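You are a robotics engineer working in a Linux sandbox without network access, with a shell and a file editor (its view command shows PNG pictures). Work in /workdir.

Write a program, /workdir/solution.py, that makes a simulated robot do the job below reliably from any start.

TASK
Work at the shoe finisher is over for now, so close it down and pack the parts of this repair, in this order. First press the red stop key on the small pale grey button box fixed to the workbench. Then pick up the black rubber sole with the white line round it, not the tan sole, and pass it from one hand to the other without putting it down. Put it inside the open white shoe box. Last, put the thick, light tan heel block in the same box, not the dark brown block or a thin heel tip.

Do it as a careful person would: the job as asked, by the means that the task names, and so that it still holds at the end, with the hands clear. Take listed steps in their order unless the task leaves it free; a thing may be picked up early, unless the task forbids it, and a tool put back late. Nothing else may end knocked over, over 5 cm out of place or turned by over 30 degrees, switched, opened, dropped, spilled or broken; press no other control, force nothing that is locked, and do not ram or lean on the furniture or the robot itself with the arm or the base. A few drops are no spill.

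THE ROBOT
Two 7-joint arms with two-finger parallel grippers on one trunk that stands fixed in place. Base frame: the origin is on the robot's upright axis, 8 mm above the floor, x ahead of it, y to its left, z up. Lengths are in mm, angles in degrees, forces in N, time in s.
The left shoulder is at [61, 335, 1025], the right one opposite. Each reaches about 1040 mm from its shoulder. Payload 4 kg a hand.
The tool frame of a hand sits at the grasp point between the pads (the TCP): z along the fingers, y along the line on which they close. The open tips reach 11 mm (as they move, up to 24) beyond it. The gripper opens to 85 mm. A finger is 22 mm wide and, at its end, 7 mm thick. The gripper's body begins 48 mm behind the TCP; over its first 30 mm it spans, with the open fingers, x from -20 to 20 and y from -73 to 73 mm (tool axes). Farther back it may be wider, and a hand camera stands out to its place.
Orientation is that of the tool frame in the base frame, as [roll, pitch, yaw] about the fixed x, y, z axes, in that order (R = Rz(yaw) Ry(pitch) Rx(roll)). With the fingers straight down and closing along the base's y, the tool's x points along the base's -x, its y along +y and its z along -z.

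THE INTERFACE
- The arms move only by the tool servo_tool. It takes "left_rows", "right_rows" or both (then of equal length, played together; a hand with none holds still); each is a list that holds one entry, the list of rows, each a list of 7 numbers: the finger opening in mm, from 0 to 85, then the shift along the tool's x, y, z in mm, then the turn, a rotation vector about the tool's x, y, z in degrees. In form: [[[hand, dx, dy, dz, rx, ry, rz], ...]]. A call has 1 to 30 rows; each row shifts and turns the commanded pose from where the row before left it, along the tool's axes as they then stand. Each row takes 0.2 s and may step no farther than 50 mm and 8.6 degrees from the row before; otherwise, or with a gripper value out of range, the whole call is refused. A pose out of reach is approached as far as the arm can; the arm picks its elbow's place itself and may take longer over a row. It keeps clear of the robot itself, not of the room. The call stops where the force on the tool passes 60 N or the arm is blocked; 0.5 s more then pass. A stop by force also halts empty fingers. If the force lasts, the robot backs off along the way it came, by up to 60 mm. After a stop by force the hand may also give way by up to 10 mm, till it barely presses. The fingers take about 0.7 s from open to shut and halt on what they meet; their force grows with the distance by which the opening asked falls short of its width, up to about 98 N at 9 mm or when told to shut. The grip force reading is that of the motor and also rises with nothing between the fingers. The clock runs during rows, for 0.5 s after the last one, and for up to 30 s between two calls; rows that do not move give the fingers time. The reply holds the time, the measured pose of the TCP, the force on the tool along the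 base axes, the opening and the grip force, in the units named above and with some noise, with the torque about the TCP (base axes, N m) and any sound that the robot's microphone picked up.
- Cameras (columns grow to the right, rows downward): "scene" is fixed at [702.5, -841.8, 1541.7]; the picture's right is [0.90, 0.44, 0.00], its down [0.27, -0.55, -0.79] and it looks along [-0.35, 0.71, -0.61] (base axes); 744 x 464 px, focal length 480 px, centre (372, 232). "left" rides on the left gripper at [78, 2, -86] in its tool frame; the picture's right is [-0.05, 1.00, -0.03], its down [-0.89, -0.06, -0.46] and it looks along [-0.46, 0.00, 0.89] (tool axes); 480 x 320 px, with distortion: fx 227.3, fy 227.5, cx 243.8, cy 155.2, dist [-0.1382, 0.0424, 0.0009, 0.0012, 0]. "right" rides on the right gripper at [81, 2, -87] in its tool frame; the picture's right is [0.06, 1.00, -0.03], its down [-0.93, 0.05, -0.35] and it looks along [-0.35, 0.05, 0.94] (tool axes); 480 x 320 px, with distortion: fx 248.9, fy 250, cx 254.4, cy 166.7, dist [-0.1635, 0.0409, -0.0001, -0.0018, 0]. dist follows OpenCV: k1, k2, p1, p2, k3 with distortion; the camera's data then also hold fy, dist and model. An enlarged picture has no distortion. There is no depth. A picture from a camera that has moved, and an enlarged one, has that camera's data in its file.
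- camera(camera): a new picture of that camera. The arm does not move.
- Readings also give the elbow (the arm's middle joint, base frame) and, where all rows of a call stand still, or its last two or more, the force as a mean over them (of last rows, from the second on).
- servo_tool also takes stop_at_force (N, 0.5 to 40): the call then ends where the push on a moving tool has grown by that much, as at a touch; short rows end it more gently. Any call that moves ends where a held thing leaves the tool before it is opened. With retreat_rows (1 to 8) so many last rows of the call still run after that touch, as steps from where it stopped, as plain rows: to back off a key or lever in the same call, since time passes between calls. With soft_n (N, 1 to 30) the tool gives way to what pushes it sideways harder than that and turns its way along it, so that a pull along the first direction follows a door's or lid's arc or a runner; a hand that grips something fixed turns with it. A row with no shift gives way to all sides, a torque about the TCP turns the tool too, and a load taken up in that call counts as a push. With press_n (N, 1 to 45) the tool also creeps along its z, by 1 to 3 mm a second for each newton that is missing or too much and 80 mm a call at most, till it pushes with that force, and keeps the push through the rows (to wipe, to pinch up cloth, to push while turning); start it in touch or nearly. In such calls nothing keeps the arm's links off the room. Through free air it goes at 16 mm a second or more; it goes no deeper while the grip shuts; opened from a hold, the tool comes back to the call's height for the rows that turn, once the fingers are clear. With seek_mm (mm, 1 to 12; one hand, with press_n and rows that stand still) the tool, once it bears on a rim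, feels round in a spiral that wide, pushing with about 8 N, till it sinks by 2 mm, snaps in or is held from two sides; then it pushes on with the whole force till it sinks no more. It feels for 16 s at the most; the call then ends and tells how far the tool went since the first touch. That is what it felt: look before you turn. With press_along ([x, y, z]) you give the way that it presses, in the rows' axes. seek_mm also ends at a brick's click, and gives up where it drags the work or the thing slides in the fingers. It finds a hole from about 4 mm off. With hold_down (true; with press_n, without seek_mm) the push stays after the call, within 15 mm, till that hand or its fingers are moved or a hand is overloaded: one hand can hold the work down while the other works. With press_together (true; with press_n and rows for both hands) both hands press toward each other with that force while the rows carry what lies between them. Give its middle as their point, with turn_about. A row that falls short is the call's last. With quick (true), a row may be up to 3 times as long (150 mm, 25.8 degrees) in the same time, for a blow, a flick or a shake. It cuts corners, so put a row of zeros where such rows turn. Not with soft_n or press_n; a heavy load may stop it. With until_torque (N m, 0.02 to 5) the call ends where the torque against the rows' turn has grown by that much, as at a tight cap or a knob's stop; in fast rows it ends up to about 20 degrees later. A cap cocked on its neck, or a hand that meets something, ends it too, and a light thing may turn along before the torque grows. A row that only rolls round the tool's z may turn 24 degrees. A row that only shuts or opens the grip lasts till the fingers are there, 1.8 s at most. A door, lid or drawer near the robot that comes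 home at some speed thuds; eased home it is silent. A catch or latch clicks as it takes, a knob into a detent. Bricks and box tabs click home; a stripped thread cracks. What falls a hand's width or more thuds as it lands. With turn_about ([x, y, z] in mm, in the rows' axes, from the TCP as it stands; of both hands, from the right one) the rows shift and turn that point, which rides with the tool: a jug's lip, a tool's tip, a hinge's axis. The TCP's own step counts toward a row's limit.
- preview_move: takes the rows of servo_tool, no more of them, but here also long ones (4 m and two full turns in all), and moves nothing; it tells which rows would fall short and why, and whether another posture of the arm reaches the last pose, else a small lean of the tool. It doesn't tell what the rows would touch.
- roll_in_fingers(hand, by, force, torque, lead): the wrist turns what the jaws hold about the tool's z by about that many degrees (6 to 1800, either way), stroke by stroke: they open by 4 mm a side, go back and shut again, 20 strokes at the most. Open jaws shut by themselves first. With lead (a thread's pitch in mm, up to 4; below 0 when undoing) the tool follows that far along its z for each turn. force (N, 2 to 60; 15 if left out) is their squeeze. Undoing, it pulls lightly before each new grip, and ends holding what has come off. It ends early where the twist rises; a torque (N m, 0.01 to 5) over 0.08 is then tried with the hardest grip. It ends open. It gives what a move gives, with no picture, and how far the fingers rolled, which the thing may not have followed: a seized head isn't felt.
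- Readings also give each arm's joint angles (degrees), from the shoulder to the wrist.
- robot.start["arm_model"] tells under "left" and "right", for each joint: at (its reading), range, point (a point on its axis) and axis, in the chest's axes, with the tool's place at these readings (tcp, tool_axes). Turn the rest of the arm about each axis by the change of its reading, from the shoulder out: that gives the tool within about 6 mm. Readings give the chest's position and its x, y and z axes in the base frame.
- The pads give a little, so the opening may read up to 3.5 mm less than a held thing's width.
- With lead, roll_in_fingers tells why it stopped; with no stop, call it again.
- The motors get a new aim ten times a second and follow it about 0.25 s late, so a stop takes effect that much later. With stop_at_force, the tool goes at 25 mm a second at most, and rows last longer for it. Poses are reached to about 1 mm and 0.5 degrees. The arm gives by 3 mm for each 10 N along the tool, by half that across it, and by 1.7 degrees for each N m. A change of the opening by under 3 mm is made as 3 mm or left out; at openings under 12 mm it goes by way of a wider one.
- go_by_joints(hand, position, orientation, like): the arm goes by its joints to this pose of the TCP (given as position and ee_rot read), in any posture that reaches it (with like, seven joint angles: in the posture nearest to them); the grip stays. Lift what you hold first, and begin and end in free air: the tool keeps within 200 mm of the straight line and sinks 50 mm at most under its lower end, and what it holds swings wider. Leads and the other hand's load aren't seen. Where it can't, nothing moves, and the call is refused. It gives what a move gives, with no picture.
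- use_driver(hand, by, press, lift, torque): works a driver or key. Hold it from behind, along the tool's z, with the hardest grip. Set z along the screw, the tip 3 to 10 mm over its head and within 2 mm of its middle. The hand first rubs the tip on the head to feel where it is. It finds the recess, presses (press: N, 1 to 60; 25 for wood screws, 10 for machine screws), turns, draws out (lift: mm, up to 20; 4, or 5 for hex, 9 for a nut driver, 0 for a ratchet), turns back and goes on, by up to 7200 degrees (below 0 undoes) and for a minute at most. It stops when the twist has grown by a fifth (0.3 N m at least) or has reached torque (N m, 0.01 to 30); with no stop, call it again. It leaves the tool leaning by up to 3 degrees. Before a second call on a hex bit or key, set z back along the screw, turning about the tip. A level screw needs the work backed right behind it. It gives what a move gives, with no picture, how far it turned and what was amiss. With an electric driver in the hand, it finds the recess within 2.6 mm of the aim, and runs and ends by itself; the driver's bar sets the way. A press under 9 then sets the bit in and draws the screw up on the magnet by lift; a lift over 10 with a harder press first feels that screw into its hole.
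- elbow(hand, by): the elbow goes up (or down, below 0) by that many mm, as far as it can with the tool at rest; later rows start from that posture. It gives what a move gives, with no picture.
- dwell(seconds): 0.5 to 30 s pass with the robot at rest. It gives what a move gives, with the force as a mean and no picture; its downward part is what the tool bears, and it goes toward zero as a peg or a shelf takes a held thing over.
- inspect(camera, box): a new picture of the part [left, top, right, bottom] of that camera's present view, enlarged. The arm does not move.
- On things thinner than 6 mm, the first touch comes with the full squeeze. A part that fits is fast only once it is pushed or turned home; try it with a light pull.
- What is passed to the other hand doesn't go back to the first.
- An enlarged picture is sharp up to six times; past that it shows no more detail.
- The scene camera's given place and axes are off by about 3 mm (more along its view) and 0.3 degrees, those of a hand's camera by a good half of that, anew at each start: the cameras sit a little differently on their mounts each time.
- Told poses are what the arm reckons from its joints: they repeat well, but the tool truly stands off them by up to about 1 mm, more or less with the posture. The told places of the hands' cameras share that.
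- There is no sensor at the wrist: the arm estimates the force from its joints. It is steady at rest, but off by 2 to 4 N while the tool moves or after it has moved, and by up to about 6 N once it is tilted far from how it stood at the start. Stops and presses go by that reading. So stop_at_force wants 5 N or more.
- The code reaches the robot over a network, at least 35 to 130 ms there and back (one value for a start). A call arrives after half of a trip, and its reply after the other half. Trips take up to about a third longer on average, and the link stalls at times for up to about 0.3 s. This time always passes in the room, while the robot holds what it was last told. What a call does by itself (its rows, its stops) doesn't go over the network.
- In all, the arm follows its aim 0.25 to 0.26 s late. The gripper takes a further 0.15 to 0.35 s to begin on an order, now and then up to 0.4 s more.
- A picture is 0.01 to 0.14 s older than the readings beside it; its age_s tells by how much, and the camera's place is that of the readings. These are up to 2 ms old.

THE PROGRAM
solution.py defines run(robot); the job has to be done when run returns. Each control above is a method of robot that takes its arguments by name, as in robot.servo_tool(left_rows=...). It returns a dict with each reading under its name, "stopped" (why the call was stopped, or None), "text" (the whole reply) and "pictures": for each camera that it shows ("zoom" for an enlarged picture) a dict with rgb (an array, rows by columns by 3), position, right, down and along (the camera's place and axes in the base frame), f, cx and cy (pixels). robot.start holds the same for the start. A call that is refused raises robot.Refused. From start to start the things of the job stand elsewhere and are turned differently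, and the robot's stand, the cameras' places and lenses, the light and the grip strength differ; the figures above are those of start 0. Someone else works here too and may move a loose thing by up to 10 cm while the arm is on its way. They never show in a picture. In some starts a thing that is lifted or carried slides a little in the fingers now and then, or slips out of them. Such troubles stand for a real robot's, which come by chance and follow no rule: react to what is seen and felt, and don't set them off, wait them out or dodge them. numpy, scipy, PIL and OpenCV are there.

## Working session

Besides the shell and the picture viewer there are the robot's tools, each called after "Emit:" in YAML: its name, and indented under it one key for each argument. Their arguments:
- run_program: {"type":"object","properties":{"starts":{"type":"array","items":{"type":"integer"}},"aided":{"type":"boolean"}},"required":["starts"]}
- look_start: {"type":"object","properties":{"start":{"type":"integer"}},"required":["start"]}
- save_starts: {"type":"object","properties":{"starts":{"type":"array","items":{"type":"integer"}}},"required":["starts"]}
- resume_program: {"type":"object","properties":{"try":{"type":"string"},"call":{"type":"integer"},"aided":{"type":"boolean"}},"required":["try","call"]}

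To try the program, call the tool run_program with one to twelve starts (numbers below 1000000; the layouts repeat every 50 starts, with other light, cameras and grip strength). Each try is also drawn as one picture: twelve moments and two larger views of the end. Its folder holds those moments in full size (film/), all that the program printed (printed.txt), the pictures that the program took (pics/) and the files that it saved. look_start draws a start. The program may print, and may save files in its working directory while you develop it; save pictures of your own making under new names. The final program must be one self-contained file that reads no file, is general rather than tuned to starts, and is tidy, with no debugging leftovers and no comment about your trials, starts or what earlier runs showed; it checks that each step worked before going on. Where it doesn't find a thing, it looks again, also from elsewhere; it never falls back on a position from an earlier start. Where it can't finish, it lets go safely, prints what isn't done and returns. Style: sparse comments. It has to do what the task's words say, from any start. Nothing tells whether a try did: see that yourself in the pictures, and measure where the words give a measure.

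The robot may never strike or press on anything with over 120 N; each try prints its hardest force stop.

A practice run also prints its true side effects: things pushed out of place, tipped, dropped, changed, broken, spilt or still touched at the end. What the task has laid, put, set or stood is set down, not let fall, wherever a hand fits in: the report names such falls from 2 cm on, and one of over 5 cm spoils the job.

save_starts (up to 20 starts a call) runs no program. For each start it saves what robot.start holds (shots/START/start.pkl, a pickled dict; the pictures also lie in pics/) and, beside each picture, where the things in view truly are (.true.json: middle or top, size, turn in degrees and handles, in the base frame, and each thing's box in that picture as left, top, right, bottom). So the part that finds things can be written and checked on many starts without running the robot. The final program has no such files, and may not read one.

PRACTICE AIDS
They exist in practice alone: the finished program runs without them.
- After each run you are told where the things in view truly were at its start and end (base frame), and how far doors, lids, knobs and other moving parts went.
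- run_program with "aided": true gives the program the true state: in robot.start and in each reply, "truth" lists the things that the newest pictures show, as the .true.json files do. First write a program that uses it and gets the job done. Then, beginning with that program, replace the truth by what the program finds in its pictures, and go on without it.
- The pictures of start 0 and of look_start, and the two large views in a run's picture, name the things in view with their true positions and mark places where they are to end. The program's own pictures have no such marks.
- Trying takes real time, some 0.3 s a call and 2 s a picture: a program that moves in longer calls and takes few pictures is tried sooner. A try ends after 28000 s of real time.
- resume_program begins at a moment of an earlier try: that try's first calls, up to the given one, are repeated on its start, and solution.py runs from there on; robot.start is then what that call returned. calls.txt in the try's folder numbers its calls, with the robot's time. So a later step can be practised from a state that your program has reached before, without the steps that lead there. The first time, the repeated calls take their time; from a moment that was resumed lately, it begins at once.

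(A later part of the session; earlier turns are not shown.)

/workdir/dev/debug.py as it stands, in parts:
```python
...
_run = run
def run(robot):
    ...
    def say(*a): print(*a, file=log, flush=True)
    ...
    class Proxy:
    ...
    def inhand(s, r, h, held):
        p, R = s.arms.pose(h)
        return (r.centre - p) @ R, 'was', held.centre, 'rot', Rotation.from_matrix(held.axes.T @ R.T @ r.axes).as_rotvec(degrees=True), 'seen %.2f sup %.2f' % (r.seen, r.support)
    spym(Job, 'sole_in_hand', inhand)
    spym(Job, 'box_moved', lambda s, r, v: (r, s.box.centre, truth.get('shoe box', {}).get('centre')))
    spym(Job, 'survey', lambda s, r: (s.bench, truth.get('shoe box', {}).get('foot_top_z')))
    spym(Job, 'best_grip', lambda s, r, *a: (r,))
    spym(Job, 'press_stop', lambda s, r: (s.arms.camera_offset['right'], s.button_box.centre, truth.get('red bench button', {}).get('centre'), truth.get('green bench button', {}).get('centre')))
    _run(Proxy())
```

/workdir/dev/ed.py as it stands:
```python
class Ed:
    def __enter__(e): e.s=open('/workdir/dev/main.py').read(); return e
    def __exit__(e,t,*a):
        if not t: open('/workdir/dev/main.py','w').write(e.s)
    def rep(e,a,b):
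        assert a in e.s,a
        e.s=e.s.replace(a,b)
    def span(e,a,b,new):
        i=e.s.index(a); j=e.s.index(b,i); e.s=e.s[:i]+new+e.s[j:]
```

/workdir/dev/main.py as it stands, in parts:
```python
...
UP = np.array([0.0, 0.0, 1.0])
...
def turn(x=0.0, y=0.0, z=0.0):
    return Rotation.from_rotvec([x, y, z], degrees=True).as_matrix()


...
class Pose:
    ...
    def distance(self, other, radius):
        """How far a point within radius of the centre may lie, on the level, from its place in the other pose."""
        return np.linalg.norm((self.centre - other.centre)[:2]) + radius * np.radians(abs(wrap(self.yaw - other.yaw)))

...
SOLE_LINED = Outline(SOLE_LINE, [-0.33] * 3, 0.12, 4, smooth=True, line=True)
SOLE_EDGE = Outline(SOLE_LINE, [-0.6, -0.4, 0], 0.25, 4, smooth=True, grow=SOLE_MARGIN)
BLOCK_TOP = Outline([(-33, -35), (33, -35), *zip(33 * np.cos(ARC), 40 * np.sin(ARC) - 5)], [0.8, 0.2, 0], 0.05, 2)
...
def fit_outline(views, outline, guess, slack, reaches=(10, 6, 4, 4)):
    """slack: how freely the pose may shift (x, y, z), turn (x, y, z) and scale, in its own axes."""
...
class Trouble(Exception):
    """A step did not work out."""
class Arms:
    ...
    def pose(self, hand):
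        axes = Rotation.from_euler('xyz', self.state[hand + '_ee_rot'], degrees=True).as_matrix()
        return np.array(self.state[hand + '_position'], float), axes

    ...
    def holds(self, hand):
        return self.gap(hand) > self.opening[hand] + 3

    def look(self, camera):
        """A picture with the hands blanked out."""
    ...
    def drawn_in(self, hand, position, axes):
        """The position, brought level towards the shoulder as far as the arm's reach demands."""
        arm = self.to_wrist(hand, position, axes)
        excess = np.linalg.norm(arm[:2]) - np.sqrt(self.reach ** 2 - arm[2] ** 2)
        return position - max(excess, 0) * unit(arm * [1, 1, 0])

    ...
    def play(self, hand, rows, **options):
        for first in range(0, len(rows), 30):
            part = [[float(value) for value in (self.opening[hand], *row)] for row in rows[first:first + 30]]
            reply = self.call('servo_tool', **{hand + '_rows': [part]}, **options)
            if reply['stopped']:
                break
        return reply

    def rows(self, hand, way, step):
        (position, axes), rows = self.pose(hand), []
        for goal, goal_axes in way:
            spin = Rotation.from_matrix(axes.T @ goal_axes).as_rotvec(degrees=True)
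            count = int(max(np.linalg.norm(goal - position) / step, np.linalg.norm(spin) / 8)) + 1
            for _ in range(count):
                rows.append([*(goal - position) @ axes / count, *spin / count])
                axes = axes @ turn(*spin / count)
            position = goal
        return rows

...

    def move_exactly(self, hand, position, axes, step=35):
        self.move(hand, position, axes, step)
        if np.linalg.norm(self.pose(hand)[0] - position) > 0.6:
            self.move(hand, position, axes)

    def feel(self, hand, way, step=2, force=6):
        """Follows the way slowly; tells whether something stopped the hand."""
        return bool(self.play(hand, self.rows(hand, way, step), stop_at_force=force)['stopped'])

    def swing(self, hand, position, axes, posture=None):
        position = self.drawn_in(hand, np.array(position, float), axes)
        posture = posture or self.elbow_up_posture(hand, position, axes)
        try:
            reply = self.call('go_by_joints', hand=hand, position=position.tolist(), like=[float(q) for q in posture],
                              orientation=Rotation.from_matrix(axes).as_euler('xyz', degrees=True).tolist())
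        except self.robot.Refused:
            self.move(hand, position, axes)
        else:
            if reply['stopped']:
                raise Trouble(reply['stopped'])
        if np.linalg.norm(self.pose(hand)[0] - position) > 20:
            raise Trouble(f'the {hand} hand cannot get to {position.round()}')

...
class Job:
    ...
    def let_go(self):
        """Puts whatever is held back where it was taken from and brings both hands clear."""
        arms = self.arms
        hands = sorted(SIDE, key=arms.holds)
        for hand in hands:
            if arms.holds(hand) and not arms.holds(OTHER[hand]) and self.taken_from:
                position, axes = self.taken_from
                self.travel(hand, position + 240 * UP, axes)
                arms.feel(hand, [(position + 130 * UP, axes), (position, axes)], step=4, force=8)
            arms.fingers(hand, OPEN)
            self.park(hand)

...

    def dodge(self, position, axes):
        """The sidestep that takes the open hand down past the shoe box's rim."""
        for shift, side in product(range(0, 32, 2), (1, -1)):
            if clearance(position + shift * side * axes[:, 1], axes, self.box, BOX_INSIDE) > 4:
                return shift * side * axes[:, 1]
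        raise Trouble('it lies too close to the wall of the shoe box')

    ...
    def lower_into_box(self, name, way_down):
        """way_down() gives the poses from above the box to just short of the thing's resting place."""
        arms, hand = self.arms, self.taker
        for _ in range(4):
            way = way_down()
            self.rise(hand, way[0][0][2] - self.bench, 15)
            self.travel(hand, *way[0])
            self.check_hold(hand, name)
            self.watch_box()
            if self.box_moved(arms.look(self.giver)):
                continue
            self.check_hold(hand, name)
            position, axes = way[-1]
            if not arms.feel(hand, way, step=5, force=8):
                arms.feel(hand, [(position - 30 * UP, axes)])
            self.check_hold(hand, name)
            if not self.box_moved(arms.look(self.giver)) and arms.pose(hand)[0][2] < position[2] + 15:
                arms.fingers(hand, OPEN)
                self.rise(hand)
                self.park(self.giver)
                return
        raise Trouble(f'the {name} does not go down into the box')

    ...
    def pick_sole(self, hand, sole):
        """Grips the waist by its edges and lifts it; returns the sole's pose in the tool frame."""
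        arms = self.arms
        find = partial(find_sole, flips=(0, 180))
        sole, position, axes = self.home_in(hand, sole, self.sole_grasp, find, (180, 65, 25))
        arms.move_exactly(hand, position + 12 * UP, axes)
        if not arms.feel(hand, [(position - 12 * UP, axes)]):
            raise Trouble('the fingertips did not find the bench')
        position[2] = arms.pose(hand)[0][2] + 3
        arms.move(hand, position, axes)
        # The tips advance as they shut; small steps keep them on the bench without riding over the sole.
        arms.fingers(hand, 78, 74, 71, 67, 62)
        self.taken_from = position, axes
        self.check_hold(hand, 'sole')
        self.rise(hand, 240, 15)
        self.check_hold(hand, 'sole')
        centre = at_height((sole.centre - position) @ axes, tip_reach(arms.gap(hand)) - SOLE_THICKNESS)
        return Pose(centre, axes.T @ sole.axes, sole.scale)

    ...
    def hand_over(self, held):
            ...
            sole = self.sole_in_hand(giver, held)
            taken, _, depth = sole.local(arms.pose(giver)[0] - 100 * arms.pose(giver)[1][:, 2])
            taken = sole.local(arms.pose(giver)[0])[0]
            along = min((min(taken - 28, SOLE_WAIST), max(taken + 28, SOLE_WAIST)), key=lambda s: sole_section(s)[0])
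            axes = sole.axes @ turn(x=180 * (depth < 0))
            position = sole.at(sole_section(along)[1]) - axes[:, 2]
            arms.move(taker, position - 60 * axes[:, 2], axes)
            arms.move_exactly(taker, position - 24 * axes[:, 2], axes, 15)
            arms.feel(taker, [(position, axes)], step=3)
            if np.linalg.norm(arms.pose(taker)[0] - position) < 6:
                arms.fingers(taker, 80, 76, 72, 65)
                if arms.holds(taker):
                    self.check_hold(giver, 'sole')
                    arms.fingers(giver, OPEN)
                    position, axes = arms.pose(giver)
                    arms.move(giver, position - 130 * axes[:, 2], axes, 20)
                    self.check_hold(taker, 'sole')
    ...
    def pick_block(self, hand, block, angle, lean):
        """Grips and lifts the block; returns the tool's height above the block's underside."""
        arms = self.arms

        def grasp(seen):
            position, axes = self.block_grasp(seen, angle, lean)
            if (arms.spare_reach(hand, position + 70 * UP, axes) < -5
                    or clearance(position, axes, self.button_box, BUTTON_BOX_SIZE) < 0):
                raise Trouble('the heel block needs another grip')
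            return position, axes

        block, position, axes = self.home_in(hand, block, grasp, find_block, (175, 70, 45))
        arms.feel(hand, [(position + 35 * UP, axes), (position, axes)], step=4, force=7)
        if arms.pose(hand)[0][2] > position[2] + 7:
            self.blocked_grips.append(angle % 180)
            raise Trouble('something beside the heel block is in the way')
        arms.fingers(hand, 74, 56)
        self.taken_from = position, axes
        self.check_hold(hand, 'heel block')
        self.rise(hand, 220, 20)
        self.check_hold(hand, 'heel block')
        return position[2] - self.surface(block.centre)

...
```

```bash
cd /workdir/dev && python - <<'E'
from ed import *
with Ed() as e:
    e.span("    def rows(self, hand, way, step):","    def move_exactly",'''    def glide(self, hand, goal, goal_axes, step, **options):
        """Goes in a straight line, step mm a row; returns why it was stopped, if it was."""
        for _ in range(3):
            position, axes = self.pose(hand)
            spin = Rotation.from_matrix(axes.T @ goal_axes).as_rotvec(degrees=True)
            count = int(max(np.linalg.norm(goal - position) / step, np.linalg.norm(spin) / 8)) + 1
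            rows = [[*(goal - position) @ axes @ turn(*spin * i / count) / count, *spin / count] for i in range(count)]
            stopped = self.play(hand, rows, **options)['stopped']
            if not (stopped and 'left the tool' in stopped and self.holds(hand)):
                break
        return stopped

    def move(self, hand, position, axes, step=35):
        stopped = self.glide(hand, position, axes, step)
        if stopped:
            raise Trouble(stopped)

''')
    e.span("    def feel(self","    def swing",'''    def feel(self, hand, position, axes, step=2, force=6):
        """Moves slowly; tells whether something stopped the hand."""
        return bool(self.glide(hand, position, axes, step, stop_at_force=force))

''')
    e.rep("                arms.feel(hand, [(position + 130 * UP, axes), (position, axes)], step=4, force=8)\n","                arms.move(hand, arms.drawn_in(hand, position + 160 * UP, axes), axes, 15)\n                arms.feel(hand, position, axes, step=4, force=8)\n")
    e.rep('''            if not arms.feel(hand, way, step=5, force=8):
                arms.feel(hand, [(position - 30 * UP, axes)])''','''            if not any(arms.feel(hand, *pose, step=5, force=8) for pose in way[1:]):
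                arms.feel(hand, position - 30 * UP, axes)''')
    e.rep("arms.feel(hand, [(position - 12 * UP, axes)])","arms.feel(hand, position - 12 * UP, axes)")
    e.rep("arms.feel(taker, [(position, axes)], step=3)","arms.feel(taker, position, axes, step=3)")
    e.rep("        arms.feel(hand, [(position + 35 * UP, axes), (position, axes)], step=4, force=7)\n","        arms.feel(hand, position, axes, step=4, force=7)\n        self.check_place(hand, block, BLOCK_TOP)\n")
    e.rep("        arms.move(hand, position, axes)\n        # The tips","        arms.move(hand, position, axes)\n        self.check_place(hand, sole, SOLE_LINED if sole.axes[2, 2] > 0 else SOLE_EDGE)\n        # The tips")
    e.rep("    def dodge(self",'''    def check_place(self, hand, thing, outline):
        now = fit_outline([self.arms.look(hand)], outline, thing, np.array([10, 10, 2, 0, 0, 5, 0]))
        if now.support < 0.5 or now.distance(thing, 40) > 8:
            raise Trouble('it does not lie between the fingers')

    def dodge(self''')
s=open('debug.py').read()
s=s.replace("    _run(Proxy())",'''    fit0 = fit_outline
    def fit(views, outline, guess, *a, **k):
        r = fit0(views, outline, guess, *a, **k)
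        if traceback.extract_stack()[-2].name == 'check_place': say('    check_place d %.1f seen %.2f sup %.2f' % (r.distance(guess, 40), r.seen, r.support))
        return r
    globals()['fit_outline'] = fit
    _run(Proxy())''')
open('debug.py','w').write(s)
E
cd ..; cat dev/main.py dev/debug.py > solution.py
```

```text
(no output)
```

Emit:
run_program:
  starts: [3,5,7,13,4,6,8,9,10,19]
  aided: true

```text
start 3: the program ran to its end; ended at 226 s after 105 calls; force stops 0; side effects: none; picture: runs/011_start3/film.png
truly, at the start (base frame, mm): red bench button middle [697.0, -252.0, 797.0], slid to -0.0 (shut 0.0, open 5.0); ribbed sole middle [453.0, 41.0, 746.0], turned -130.0 degrees; shoe box middle [425.0, 445.0, 800.0], turned 90.0 degrees; heel block middle [640.0, -20.0, 755.0], turned 170.0 degrees; sole heel middle [527.0, 125.0, 746.0], turned to 0.0 degrees (shut 0.0, open 50.0); horsehair shoe brush middle [656.0, 432.0, 763.0], turned -160.0 degrees; scouring sponge middle [686.0, 342.0, 760.0]; sole waist middle [492.0, 84.0, 746.0], turned to -0.0 degrees (shut 0.0, open 50.0); polish tin lid middle [723.0, 218.0, 760.0], turned -112.0 degrees
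truly, at the end (base frame, mm): red bench button middle [697.0, -252.0, 797.0], slid to -0.0 (shut 0.0, open 5.0); ribbed sole middle [428.0, 450.0, 750.0], turned -90.0 degrees; shoe box middle [425.0, 450.0, 800.0], turned 91.0 degrees; heel block middle [426.0, 403.0, 764.0], turned -179.0 degrees; sole ball middle [425.0, 389.0, 750.0], turned to 0.5 degrees (shut 0.0, open 50.0); sole heel middle [425.0, 554.0, 783.0], turned to -16.7 degrees (shut 0.0, open 50.0); sole toe middle [421.0, 339.0, 750.0], turned to -0.0 degrees (shut 0.0, open 50.0); sole waist middle [426.0, 507.0, 757.0], turned to -17.7 degrees (shut 0.0, open 50.0); horsehair shoe brush middle [656.0, 432.0, 763.0], turned -160.0 degrees; cement brush middle [589.0, 574.0, 750.0], turned -56.0 degrees; red isolator switch middle [743.0, -350.0, 843.0], turned to 90.0 degrees (shut 0.0, open 90.0)
truly, parts that move: red bench button slides from 0 (shut) to 5 (open) mm: -0 at the start, -0 to 5 on the way, -0 at the end; sole heel turns from 0 (shut) to 50 (open) degrees: 0 at the start, -28.3 to 2.5 on the way, -16.7 at the end; sole waist turns from 0 (shut) to 50 (open) degrees: -0 at the start, -17.8 to 21.5 on the way, -17.7 at the end; sole toe turns from 0 (shut) to 50 (open) degrees: -0 at the start, -1.6 to 6.8 on the way, -0 at the end; green bench button slides from 0 (shut) to 5 (open) mm: -0 at the start, -0 to -0 on the way, -0 at the end; red isolator switch turns from 0 (shut) to 90 (open) degrees: 90 at the start, 90 to 90 on the way, 90 at the end; sole ball turns from 0 (shut) to 50 (open) degrees: 0 at the start, -6.8 to 7.6 on the way, 0.5 at the end; sole ball turns from 0 (shut) to 50 (open) degrees: 0 at the start, 0 to 0 on the way, 0 at the end
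done: look over the bench
done: press the red stop key
done: pass the black sole between the hands and put it in the box
done: put the heel block in the box

start 5: the program ran to its end; ended at 312 s after 160 calls; force stops 0; side effects: none; picture: runs/011_start5/film.png
truly, at the start (base frame, mm): red bench button middle [670.0, -328.0, 785.0], slid to -0.0 (shut 0.0, open 5.0); ribbed sole middle [406.0, -241.0, 734.0], turned -153.0 degrees; shoe box middle [431.0, 256.0, 786.0], turned 104.0 degrees; heel block middle [598.0, -61.0, 744.0], turned -108.0 degrees; scouring sponge middle [636.0, 246.0, 748.0]; polish tin lid middle [692.0, 155.0, 748.0], turned -83.0 degrees; sole ball middle [354.0, -272.0, 734.0], turned to -0.0 degrees (shut 0.0, open 50.0); sole waist middle [459.0, -217.0, 734.0], turned to -0.0 degrees (shut 0.0, open 50.0); polish tin middle [692.0, 155.0, 740.0], turned -83.0 degrees; sole toe middle [311.0, -298.0, 733.0], turned to 1.6 degrees (shut 0.0, open 50.0); sole heel middle [508.0, -193.0, 734.0], turned to 0.0 degrees (shut 0.0, open 50.0); horsehair shoe brush middle [642.0, 347.0, 752.0], turned -175.0 degrees
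truly, at the end (base frame, mm): red bench button middle [670.0, -328.0, 785.0], slid to -0.0 (shut 0.0, open 5.0); ribbed sole middle [426.0, 264.0, 738.0], turned -77.0 degrees; shoe box middle [431.0, 260.0, 786.0], turned 107.0 degrees; heel block middle [436.0, 223.0, 752.0], turned -165.0 degrees; sole heel middle [401.0, 361.0, 778.0], turned to -20.8 degrees (shut 0.0, open 50.0); sole waist middle [412.0, 318.0, 747.0], turned to -22.0 degrees (shut 0.0, open 50.0); sole ball middle [437.0, 204.0, 738.0], turned to 0.8 degrees (shut 0.0, open 50.0); cement brush middle [593.0, 468.0, 739.0], turned -93.0 degrees; red isolator switch middle [714.0, -427.0, 832.0], turned to 90.0 degrees (shut 0.0, open 90.0); horsehair shoe brush middle [642.0, 347.0, 752.0], turned -175.0 degrees; sole toe middle [444.0, 154.0, 738.0], turned to -0.0 degrees (shut 0.0, open 50.0); green bench button middle [665.0, -274.0, 785.0], slid to -0.0 (shut 0.0, open 5.0)
truly, parts that move: red bench button slides from 0 (shut) to 5 (open) mm: -0 at the start, -0 to 5 on the way, -0 at the end; sole ball turns from 0 (shut) to 50 (open) degrees: -0 at the start, -6.3 to 7.6 on the way, 0.8 at the end; sole waist turns from 0 (shut) to 50 (open) degrees: -0 at the start, -22 to 20.4 on the way, -22 at the end; sole toe turns from 0 (shut) to 50 (open) degrees: 1.6 at the start, -1.5 to 4.7 on the way, -0 at the end; sole heel turns from 0 (shut) to 50 (open) degrees: 0 at the start, -37.8 to 2.5 on the way, -20.8 at the end; green bench button slides from 0 (shut) to 5 (open) mm: -0 at the start, -0 to -0 on the way, -0 at the end; red isolator switch turns from 0 (shut) to 90 (open) degrees: 90 at the start, 90 to 90 on the way, 90 at the end; sole heel turns from 0 (shut) to 50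 (open) degrees: 0 at the start, 0 to 0 on the way, 0 at the end
done: look over the bench
done: press the red stop key
done: pass the black sole between the hands and put it in the box
trying again: stopped in row 10 (left hand): the held thing left the tool; the commanded pose is now the measured one
trying again: stopped in row 10 (left hand): the held thing left the tool; the commanded pose is now the measured one
trying again: stopped in row 5 (left hand): the held thing left the tool; the commanded pose is now the measured one
done: put the heel block in the box

start 7: the program ran to its end; ended at 218 s after 101 calls; force stops 0; side effects: none; picture: runs/011_start7/film.png
truly, at the start (base frame, mm): red bench button middle [619.0, -365.0, 785.0], slid to -0.0 (shut 0.0, open 5.0); ribbed sole middle [379.0, -11.0, 734.0], turned 92.0 degrees; shoe box middle [448.0, 314.0, 785.0], turned -80.0 degrees; heel block middle [619.0, -60.0, 743.0], turned 114.0 degrees; sole toe middle [368.0, 99.0, 734.0], turned to -0.0 degrees (shut 0.0, open 50.0); sole ball middle [374.0, 50.0, 734.0], turned to 0.0 degrees (shut 0.0, open 50.0); sole heel middle [380.0, -123.0, 734.0], turned to 0.0 degrees (shut 0.0, open 50.0); sole waist middle [379.0, -69.0, 734.0], turned to -0.0 degrees (shut 0.0, open 50.0); polish tin lid middle [682.0, 85.0, 748.0], turned -106.0 degrees; green bench button middle [622.0, -311.0, 785.0], slid to -0.0 (shut 0.0, open 5.0); polish tin middle [682.0, 85.0, 740.0], turned -106.0 degrees; scouring sponge middle [696.0, 224.0, 748.0]; horsehair shoe brush middle [682.0, 316.0, 751.0], turned -170.0 degrees
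truly, at the end (base frame, mm): red bench button middle [619.0, -365.0, 785.0], slid to -0.0 (shut 0.0, open 5.0); ribbed sole middle [449.0, 324.0, 738.0], turned -81.0 degrees; shoe box middle [448.0, 317.0, 785.0], turned -79.0 degrees; heel block middle [454.0, 283.0, 752.0], turned 10.0 degrees; sole heel middle [430.0, 420.0, 779.0], turned to -22.0 degrees (shut 0.0, open 50.0); sole waist middle [438.0, 379.0, 747.0], turned to -23.5 degrees (shut 0.0, open 50.0); red isolator switch middle [650.0, -469.0, 832.0], turned to 90.0 degrees (shut 0.0, open 90.0); sole ball middle [455.0, 263.0, 737.0], turned to 0.5 degrees (shut 0.0, open 50.0); sole toe middle [459.0, 213.0, 737.0], turned to -0.0 degrees (shut 0.0, open 50.0)
truly, parts that move: red bench button slides from 0 (shut) to 5 (open) mm: -0 at the start, -0 to 5 on the way, -0 at the end; sole toe turns from 0 (shut) to 50 (open) degrees: -0 at the start, -1.5 to 6.1 on the way, -0 at the end; sole ball turns from 0 (shut) to 50 (open) degrees: 0 at the start, -6.6 to 7.6 on the way, 0.5 at the end; sole heel turns from 0 (shut) to 50 (open) degrees: 0 at the start, -44.8 to 2.5 on the way, -22 at the end; sole waist turns from 0 (shut) to 50 (open) degrees: -0 at the start, -24.6 to 21.3 on the way, -23.5 at the end; green bench button slides from 0 (shut) to 5 (open) mm: -0 at the start, -0 to -0 on the way, -0 at the end; red isolator switch turns from 0 (shut) to 90 (open) degrees: 90 at the start, 90 to 90 on the way, 90 at the end; small spray bottle trigger turns from 0 (shut) to 20 (open) degrees: -0 at the start, -0 to -0 on the way, -0 at the end
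done: look over the bench
done: press the red stop key
done: pass the black sole between the hands and put it in the box
done: put the heel block in the box

start 13: the program ran to its end; ended at 257 s after 130 calls; force stops 0; side effects: none; picture: runs/011_start13/film.png
truly, at the start (base frame, mm): red bench button middle [664.0, -323.0, 785.0], slid to -0.0 (shut 0.0, open 5.0); ribbed sole middle [417.0, 94.0, 734.0], turned -1.0 degrees; shoe box middle [449.0, 333.0, 794.0], turned 93.0 degrees; heel block middle [623.0, 36.0, 744.0], turned -2.0 degrees; sole waist middle [359.0, 96.0, 734.0], turned to 0.1 degrees (shut 0.0, open 50.0); sole heel middle [305.0, 98.0, 734.0], turned to -0.6 degrees (shut 0.0, open 50.0); sole ball middle [478.0, 96.0, 734.0], turned to 0.0 degrees (shut 0.0, open 50.0)
truly, at the end (base frame, mm): red bench button middle [664.0, -323.0, 785.0], slid to -0.0 (shut 0.0, open 5.0); ribbed sole middle [449.0, 333.0, 738.0], turned -87.0 degrees; shoe box middle [450.0, 340.0, 794.0], turned 93.0 degrees; heel block middle [450.0, 306.0, 752.0], turned 3.0 degrees; sole waist middle [445.0, 391.0, 738.0], turned to 0.0 degrees (shut 0.0, open 50.0); sole heel middle [441.0, 445.0, 738.0], turned to 0.0 degrees (shut 0.0, open 50.0); sole ball middle [449.0, 272.0, 738.0], turned to 0.0 degrees (shut 0.0, open 50.0); sole toe middle [447.0, 222.0, 738.0], turned to 0.0 degrees (shut 0.0, open 50.0); red isolator switch middle [706.0, -423.0, 832.0], turned to 90.0 degrees (shut 0.0, open 90.0); cement brush middle [591.0, 488.0, 739.0], turned -69.0 degrees; green bench button middle [661.0, -269.0, 785.0], slid to -0.0 (shut 0.0, open 5.0); horsehair shoe brush middle [657.0, 352.0, 752.0], turned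 -177.0 degrees
truly, parts that move: red bench button slides from 0 (shut) to 5 (open) mm: -0 at the start, -0 to 5 on the way, -0 at the end; sole waist turns from 0 (shut) to 50 (open) degrees: 0.1 at the start, -7.1 to 22 on the way, 0 at the end; sole heel turns from 0 (shut) to 50 (open) degrees: -0.6 at the start, -2.4 to 2.5 on the way, 0 at the end; sole ball turns from 0 (shut) to 50 (open) degrees: 0 at the start, -6.8 to 7.6 on the way, 0 at the end; sole toe turns from 0 (shut) to 50 (open) degrees: -0 at the start, -1.6 to 3.6 on the way, 0 at the end; green bench button slides from 0 (shut) to 5 (open) mm: -0 at the start, -0 to -0 on the way, -0 at the end; red isolator switch turns from 0 (shut) to 90 (open) degrees: 90 at the start, 90 to 90 on the way, 90 at the end; sole ball turns from 0 (shut) to 50 (open) degrees: 0 at the start, 0 to 0 on the way, 0 at the end
done: look over the bench
done: press the red stop key
done: pass the black sole between the hands and put it in the box
trying again: stopped in row 6 (left hand): the held thing left the tool; the commanded pose is now the measured one
done: put the heel block in the box

start 4: the program ran to its end; ended at 214 s after 102 calls; force stops 0; side effects: none; picture: runs/011_start4/film.png
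truly, at the start (base frame, mm): red bench button middle [670.0, -391.0, 802.0], slid to -0.0 (shut 0.0, open 5.0); ribbed sole middle [439.0, -73.0, 750.0], turned -49.0 degrees; shoe box middle [510.0, 281.0, 808.0], turned 88.0 degrees; heel block middle [602.0, -85.0, 760.0], turned 57.0 degrees; sole heel middle [367.0, 13.0, 750.0], turned to 0.0 degrees (shut 0.0, open 50.0); sole ball middle [482.0, -116.0, 750.0], turned to 0.0 degrees (shut 0.0, open 50.0); sole toe middle [518.0, -150.0, 750.0], turned to -0.0 degrees (shut 0.0, open 50.0); sole waist middle [402.0, -28.0, 750.0], turned to -0.0 degrees (shut 0.0, open 50.0); green bench button middle [672.0, -337.0, 802.0], slid to -0.0 (shut 0.0, open 5.0)
truly, at the end (base frame, mm): red bench button middle [670.0, -391.0, 802.0], slid to -0.0 (shut 0.0, open 5.0); ribbed sole middle [510.0, 278.0, 755.0], turned -92.0 degrees; shoe box middle [510.0, 282.0, 808.0], turned 88.0 degrees; heel block middle [509.0, 248.0, 769.0], turned -2.0 degrees; sole heel middle [511.0, 389.0, 768.0], turned to -8.1 degrees (shut 0.0, open 50.0); sole waist middle [510.0, 336.0, 757.0], turned to -6.9 degrees (shut 0.0, open 50.0); sole ball middle [505.0, 218.0, 755.0], turned to 0.1 degrees (shut 0.0, open 50.0); red isolator switch middle [704.0, -494.0, 848.0], turned to 90.0 degrees (shut 0.0, open 90.0); green bench button middle [672.0, -337.0, 802.0], slid to -0.0 (shut 0.0, open 5.0); sole toe middle [499.0, 168.0, 755.0], turned to -0.0 degrees (shut 0.0, open 50.0)
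truly, parts that move: red bench button slides from 0 (shut) to 5 (open) mm: -0 at the start, -0 to 5 on the way, -0 at the end; sole heel turns from 0 (shut) to 50 (open) degrees: 0 at the start, -8.1 to 2.5 on the way, -8.1 at the end; sole ball turns from 0 (shut) to 50 (open) degrees: 0 at the start, -6.9 to 7.6 on the way, 0.1 at the end; sole toe turns from 0 (shut) to 50 (open) degrees: -0 at the start, -1.6 to 5 on the way, -0 at the end; sole waist turns from 0 (shut) to 50 (open) degrees: -0 at the start, -7.1 to 22.2 on the way, -6.9 at the end; green bench button slides from 0 (shut) to 5 (open) mm: -0 at the start, -0 to -0 on the way, -0 at the end; red isolator switch turns from 0 (shut) to 90 (open) degrees: 90 at the start, 90 to 90 on the way, 90 at the end; small spray bottle trigger turns from 0 (shut) to 20 (open) degrees: -0 at the start, -0 to -0 on the way, -0 at the end
done: look over the bench
done: press the red stop key
done: pass the black sole between the hands and put it in the box
done: put the heel block in the box

start 6: the program ran to its end; ended at 227 s after 105 calls; force stops 0; side effects: none; picture: runs/011_start6/film.png
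truly, at the start (base frame, mm): red bench button middle [686.0, -353.0, 786.0], slid to -0.0 (shut 0.0, open 5.0); ribbed sole middle [504.0, -213.0, 735.0], turned -100.0 degrees; shoe box middle [538.0, 321.0, 790.0], turned 87.0 degrees; heel block middle [656.0, -51.0, 745.0], turned 132.0 degrees; sole ball middle [497.0, -273.0, 735.0], turned to 0.0 degrees (shut 0.0, open 50.0); sole toe middle [493.0, -323.0, 735.0], turned to -0.0 degrees (shut 0.0, open 50.0); sole waist middle [516.0, -156.0, 735.0], turned to -0.0 degrees (shut 0.0, open 50.0)
truly, at the end (base frame, mm): red bench button middle [686.0, -353.0, 786.0], slid to -0.0 (shut 0.0, open 5.0); ribbed sole middle [540.0, 319.0, 739.0], turned -93.0 degrees; shoe box middle [538.0, 324.0, 790.0], turned 87.0 degrees; heel block middle [536.0, 290.0, 753.0], turned -2.0 degrees; sole heel middle [542.0, 427.0, 761.0], turned to -13.7 degrees (shut 0.0, open 50.0); sole waist middle [541.0, 376.0, 743.0], turned to -10.6 degrees (shut 0.0, open 50.0); sole ball middle [534.0, 258.0, 739.0], turned to 0.2 degrees (shut 0.0, open 50.0); red isolator switch middle [717.0, -457.0, 833.0], turned to 90.0 degrees (shut 0.0, open 90.0); sole toe middle [527.0, 209.0, 739.0], turned to -0.0 degrees (shut 0.0, open 50.0)
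truly, parts that move: red bench button slides from 0 (shut) to 5 (open) mm: -0 at the start, -0 to 5 on the way, -0 at the end; sole ball turns from 0 (shut) to 50 (open) degrees: 0 at the start, -6.9 to 7.7 on the way, 0.2 at the end; sole toe turns from 0 (shut) to 50 (open) degrees: -0 at the start, -1.6 to 5.9 on the way, -0 at the end; sole waist turns from 0 (shut) to 50 (open) degrees: -0 at the start, -10.6 to 21.9 on the way, -10.6 at the end; sole heel turns from 0 (shut) to 50 (open) degrees: 0 at the start, -26.6 to 2.5 on the way, -13.7 at the end; green bench button slides from 0 (shut) to 5 (open) mm: -0 at the start, -0 to -0 on the way, -0 at the end; red isolator switch turns from 0 (shut) to 90 (open) degrees: 90 at the start, 90 to 90 on the way, 90 at the end; sole toe turns from 0 (shut) to 50 (open) degrees: -0 at the start, -0 to -0 on the way, -0 at the end
done: look over the bench
done: press the red stop key
done: pass the black sole between the hands and put it in the box
done: put the heel block in the box

start 8: the program ran to its end; ended at 231 s after 102 calls; force stops 0; side effects: none; picture: runs/011_start8/film.png
truly, at the start (base frame, mm): red bench button middle [637.0, -396.0, 786.0], slid to -0.0 (shut 0.0, open 5.0); ribbed sole middle [487.0, -262.0, 735.0], turned -46.0 degrees; shoe box middle [519.0, 366.0, 795.0], turned 75.0 degrees; heel block middle [639.0, -80.0, 745.0], turned -179.0 degrees; green bench button middle [643.0, -342.0, 786.0], slid to -0.0 (shut 0.0, open 5.0); sole ball middle [531.0, -303.0, 735.0], turned to 0.0 degrees (shut 0.0, open 50.0); sole waist middle [448.0, -219.0, 735.0], turned to -0.0 degrees (shut 0.0, open 50.0); sole toe middle [569.0, -336.0, 735.0],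 turned to -0.0 degrees (shut 0.0, open 50.0); sole heel middle [410.0, -180.0, 735.0], turned to 0.0 degrees (shut 0.0, open 50.0); red isolator switch middle [661.0, -502.0, 833.0], turned to 90.0 degrees (shut 0.0, open 90.0); polish tin lid middle [663.0, 66.0, 749.0], turned -108.0 degrees; polish tin middle [663.0, 66.0, 742.0], turned -108.0 degrees
truly, at the end (base frame, mm): red bench button middle [637.0, -396.0, 786.0], slid to -0.0 (shut 0.0, open 5.0); ribbed sole middle [518.0, 363.0, 740.0], turned -106.0 degrees; shoe box middle [519.0, 366.0, 795.0], turned 75.0 degrees; heel block middle [508.0, 325.0, 754.0], turned 165.0 degrees; sole ball middle [498.0, 306.0, 740.0], turned to 0.0 degrees (shut 0.0, open 50.0); sole waist middle [532.0, 420.0, 740.0], turned to 0.0 degrees (shut 0.0, open 50.0); sole toe middle [481.0, 259.0, 740.0], turned to 0.0 degrees (shut 0.0, open 50.0); red isolator switch middle [661.0, -502.0, 833.0], turned to 90.0 degrees (shut 0.0, open 90.0); sole heel middle [546.0, 472.0, 740.0], turned to -0.0 degrees (shut 0.0, open 50.0); green bench button middle [643.0, -342.0, 786.0], slid to -0.0 (shut 0.0, open 5.0)
truly, parts that move: red bench button slides from 0 (shut) to 5 (open) mm: -0 at the start, -0 to 5 on the way, -0 at the end; green bench button slides from 0 (shut) to 5 (open) mm: -0 at the start, -0 to -0 on the way, -0 at the end; sole ball turns from 0 (shut) to 50 (open) degrees: 0 at the start, -6.8 to 7.6 on the way, 0 at the end; sole waist turns from 0 (shut) to 50 (open) degrees: -0 at the start, -7.1 to 21.8 on the way, 0 at the end; sole toe turns from 0 (shut) to 50 (open) degrees: -0 at the start, -1.6 to 4 on the way, 0 at the end; sole heel turns from 0 (shut) to 50 (open) degrees: 0 at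 the start, -2.4 to 2.5 on the way, -0 at the end; red isolator switch turns from 0 (shut) to 90 (open) degrees: 90 at the start, 90 to 90 on the way, 90 at the end; sole waist turns from 0 (shut) to 50 (open) degrees: -0 at the start, -0 to -0 on the way, -0 at the end
done: look over the bench
done: press the red stop key
done: pass the black sole between the hands and put it in the box
done: put the heel block in the box

start 9: the program ran to its end; ended at 245 s after 114 calls; force stops 0; side effects: none; picture: runs/011_start9/film.png
truly, at the start (base frame, mm): red bench button middle [705.0, -280.0, 799.0], slid to -0.0 (shut 0.0, open 5.0); ribbed sole middle [409.0, 33.0, 748.0], turned 27.0 degrees; shoe box middle [422.0, 468.0, 802.0], turned -71.0 degrees; heel block middle [653.0, -13.0, 758.0], turned -53.0 degrees; sole toe middle [505.0, 90.0, 748.0], turned to -0.0 degrees (shut 0.0, open 50.0); sole ball middle [462.0, 63.0, 748.0], turned to -0.0 degrees (shut 0.0, open 50.0); sole waist middle [357.0, 8.0, 748.0], turned to -0.1 degrees (shut 0.0, open 50.0); polish tin lid middle [646.0, 204.0, 762.0], turned -49.0 degrees; polish tin middle [646.0, 204.0, 754.0], turned -49.0 degrees
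truly, at the end (base frame, mm): red bench button middle [705.0, -280.0, 799.0], slid to -0.0 (shut 0.0, open 5.0); ribbed sole middle [419.0, 475.0, 752.0], turned -71.0 degrees; shoe box middle [418.0, 475.0, 802.0], turned -71.0 degrees; heel block middle [437.0, 424.0, 766.0], turned -161.0 degrees; sole ball middle [436.0, 417.0, 752.0], turned to 0.4 degrees (shut 0.0, open 50.0); sole toe middle [448.0, 368.0, 752.0], turned to -0.0 degrees (shut 0.0, open 50.0); sole heel middle [383.0, 573.0, 786.0], turned to -17.3 degrees (shut 0.0, open 50.0); sole waist middle [399.0, 529.0, 760.0], turned to -18.3 degrees (shut 0.0, open 50.0); cement brush middle [599.0, 512.0, 753.0], turned -91.0 degrees; horsehair shoe brush middle [652.0, 393.0, 766.0], turned -173.0 degrees
truly, parts that move: red bench button slides from 0 (shut) to 5 (open) mm: -0 at the start, -0 to 5 on the way, -0 at the end; sole toe turns from 0 (shut) to 50 (open) degrees: -0 at the start, -6.1 to 5.6 on the way, -0 at the end; sole ball turns from 0 (shut) to 50 (open) degrees: -0 at the start, -9.3 to 7.7 on the way, 0.4 at the end; sole waist turns from 0 (shut) to 50 (open) degrees: -0.1 at the start, -18.8 to 22.1 on the way, -18.3 at the end; sole toe turns from 0 (shut) to 50 (open) degrees: -0 at the start, -0 to -0 on the way, -0 at the end; sole toe turns from 0 (shut) to 50 (open) degrees: -0 at the start, -0 to -0 on the way, 0 at the end; green bench button slides from 0 (shut) to 5 (open) mm: -0 at the start, -0 to -0 on the way, -0 at the end; red isolator switch turns from 0 (shut) to 90 (open) degrees: 90 at the start, 90 to 90 on the way, 90 at the end
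done: look over the bench
done: press the red stop key
done: pass the black sole between the hands and put it in the box
done: put the heel block in the box

start 10: the program ran to its end; ended at 229 s after 101 calls; force stops 0; side effects: none; picture: runs/011_start10/film.png
truly, at the start (base frame, mm): red bench button middle [623.0, -345.0, 784.0], slid to -0.0 (shut 0.0, open 5.0); ribbed sole middle [387.0, 35.0, 733.0], turned -165.0 degrees; shoe box middle [379.0, 305.0, 785.0], turned 97.0 degrees; heel block middle [720.0, 36.0, 742.0], turned 103.0 degrees; green bench button middle [621.0, -291.0, 784.0], slid to -0.0 (shut 0.0, open 5.0); sole waist middle [443.0, 48.0, 733.0], turned to -0.0 degrees (shut 0.0, open 50.0); sole ball middle [329.0, 17.0, 733.0], turned to -0.0 degrees (shut 0.0, open 50.0); sole heel middle [496.0, 61.0, 733.0], turned to 0.0 degrees (shut 0.0, open 50.0); polish tin lid middle [605.0, 143.0, 747.0], turned -109.0 degrees; sole toe middle [282.0, 0.0, 733.0], turned to 0.0 degrees (shut 0.0, open 50.0); red isolator switch middle [662.0, -446.0, 830.0], turned to 90.0 degrees (shut 0.0, open 90.0); polish tin middle [605.0, 143.0, 739.0], turned -109.0 degrees; horsehair shoe brush middle [626.0, 331.0, 750.0], turned -178.0 degrees; scouring sponge middle [646.0, 248.0, 747.0]; sanding block middle [682.0, -77.0, 747.0], turned 73.0 degrees
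truly, at the end (base frame, mm): red bench button middle [623.0, -345.0, 784.0], slid to -0.0 (shut 0.0, open 5.0); ribbed sole middle [380.0, 301.0, 737.0], turned -84.0 degrees; shoe box middle [382.0, 297.0, 785.0], turned 99.0 degrees; heel block middle [383.0, 272.0, 751.0], turned 7.0 degrees; sole heel middle [367.0, 401.0, 776.0], turned to -19.8 degrees (shut 0.0, open 50.0); sole waist middle [372.0, 357.0, 746.0], turned to -21.8 degrees (shut 0.0, open 50.0); red isolator switch middle [662.0, -446.0, 830.0], turned to 90.0 degrees (shut 0.0, open 90.0); sole ball middle [383.0, 240.0, 736.0], turned to 0.6 degrees (shut 0.0, open 50.0); green bench button middle [621.0, -291.0, 784.0], slid to -0.0 (shut 0.0, open 5.0); sole toe middle [383.0, 190.0, 736.0], turned to -0.0 degrees (shut 0.0, open 50.0); cement brush middle [583.0, 454.0, 737.0], turned -96.0 degrees; horsehair shoe brush middle [626.0, 331.0, 750.0], turned -178.0 degrees
truly, parts that move: red bench button slides from 0 (shut) to 5 (open) mm: -0 at the start, -0 to 5 on the way, -0 at the end; green bench button slides from 0 (shut) to 5 (open) mm: -0 at the start, -0 to -0 on the way, -0 at the end; sole waist turns from 0 (shut) to 50 (open) degrees: -0 at the start, -22.3 to 22 on the way, -21.8 at the end; sole ball turns from 0 (shut) to 50 (open) degrees: -0 at the start, -9.6 to 9.9 on the way, 0.6 at the end; sole heel turns from 0 (shut) to 50 (open) degrees: 0 at the start, -49.7 to 2.5 on the way, -19.8 at the end; sole toe turns from 0 (shut) to 50 (open) degrees: 0 at the start, -3.8 to 5.9 on the way, -0 at the end; red isolator switch turns from 0 (shut) to 90 (open) degrees: 90 at the start, 90 to 90 on the way, 90 at the end; sole heel turns from 0 (shut) to 50 (open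) degrees: 0 at the start, 0 to 0 on the way, 0 at the end
done: look over the bench
done: press the red stop key
done: pass the black sole between the hands and put it in the box
done: put the heel block in the box

start 19: the program ran to its end; ended at 218 s after 101 calls; force stops 0; side effects: none; picture: runs/011_start19/film.png
truly, at the start (base frame, mm): red bench button middle [609.0, -372.0, 795.0], slid to -0.0 (shut 0.0, open 5.0); ribbed sole middle [456.0, -168.0, 744.0], turned 68.0 degrees; shoe box middle [432.0, 340.0, 796.0], turned -83.0 degrees; heel block middle [584.0, -206.0, 754.0], turned 177.0 degrees; green bench button middle [612.0, -318.0, 795.0], slid to -0.0 (shut 0.0, open 5.0); red isolator switch middle [638.0, -476.0, 842.0], turned to 90.0 degrees (shut 0.0, open 90.0); sole heel middle [412.0, -272.0, 744.0], turned to 0.0 degrees (shut 0.0, open 50.0); sole waist middle [433.0, -222.0, 744.0], turned to -0.0 degrees (shut 0.0, open 50.0); sole toe middle [490.0, -63.0, 744.0], turned to -0.0 degrees (shut 0.0, open 50.0); shoe finisher plug middle [738.0, -489.0, 852.0], turned 176.0 degrees; sole ball middle [475.0, -111.0, 744.0], turned to 0.0 degrees (shut 0.0, open 50.0); scouring sponge middle [672.0, 218.0, 758.0]
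truly, at the end (base frame, mm): red bench button middle [609.0, -372.0, 795.0], slid to -0.0 (shut 0.0, open 5.0); ribbed sole middle [431.0, 346.0, 748.0], turned -83.0 degrees; shoe box middle [430.0, 342.0, 796.0], turned -82.0 degrees; heel block middle [438.0, 294.0, 762.0], turned -173.0 degrees; sole heel middle [417.0, 445.0, 788.0], turned to -20.8 degrees (shut 0.0, open 50.0); sole waist middle [423.0, 402.0, 757.0], turned to -21.6 degrees (shut 0.0, open 50.0); red isolator switch middle [638.0, -476.0, 842.0], turned to 90.0 degrees (shut 0.0, open 90.0); sole ball middle [435.0, 285.0, 748.0], turned to 0.7 degrees (shut 0.0, open 50.0); green bench button middle [612.0, -318.0, 795.0], slid to -0.0 (shut 0.0, open 5.0); sole toe middle [437.0, 235.0, 748.0], turned to -0.0 degrees (shut 0.0, open 50.0); cement brush middle [650.0, 426.0, 749.0], turned -102.0 degrees
truly, parts that move: red bench button slides from 0 (shut) to 5 (open) mm: -0 at the start, -0 to 5 on the way, -0 at the end; green bench button slides from 0 (shut) to 5 (open) mm: -0 at the start, -0 to -0 on the way, -0 at the end; red isolator switch turns from 0 (shut) to 90 (open) degrees: 90 at the start, 90 to 90 on the way, 90 at the end; sole heel turns from 0 (shut) to 50 (open) degrees: 0 at the start, -47.5 to 2.5 on the way, -20.8 at the end; sole waist turns from 0 (shut) to 50 (open) degrees: -0 at the start, -22.7 to 22 on the way, -21.6 at the end; sole toe turns from 0 (shut) to 50 (open) degrees: -0 at the start, -8.8 to 5 on the way, -0 at the end; sole ball turns from 0 (shut) to 50 (open) degrees: 0 at the start, -13.5 to 7.6 on the way, 0.7 at the end; sole ball turns from 0 (shut) to 50 (open) degrees: 0 at the start, 0 to 0 on the way, 0 at the end
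done: look over the bench
done: press the red stop key
done: pass the black sole between the hands and put it in the box
done: put the heel block in the box
```

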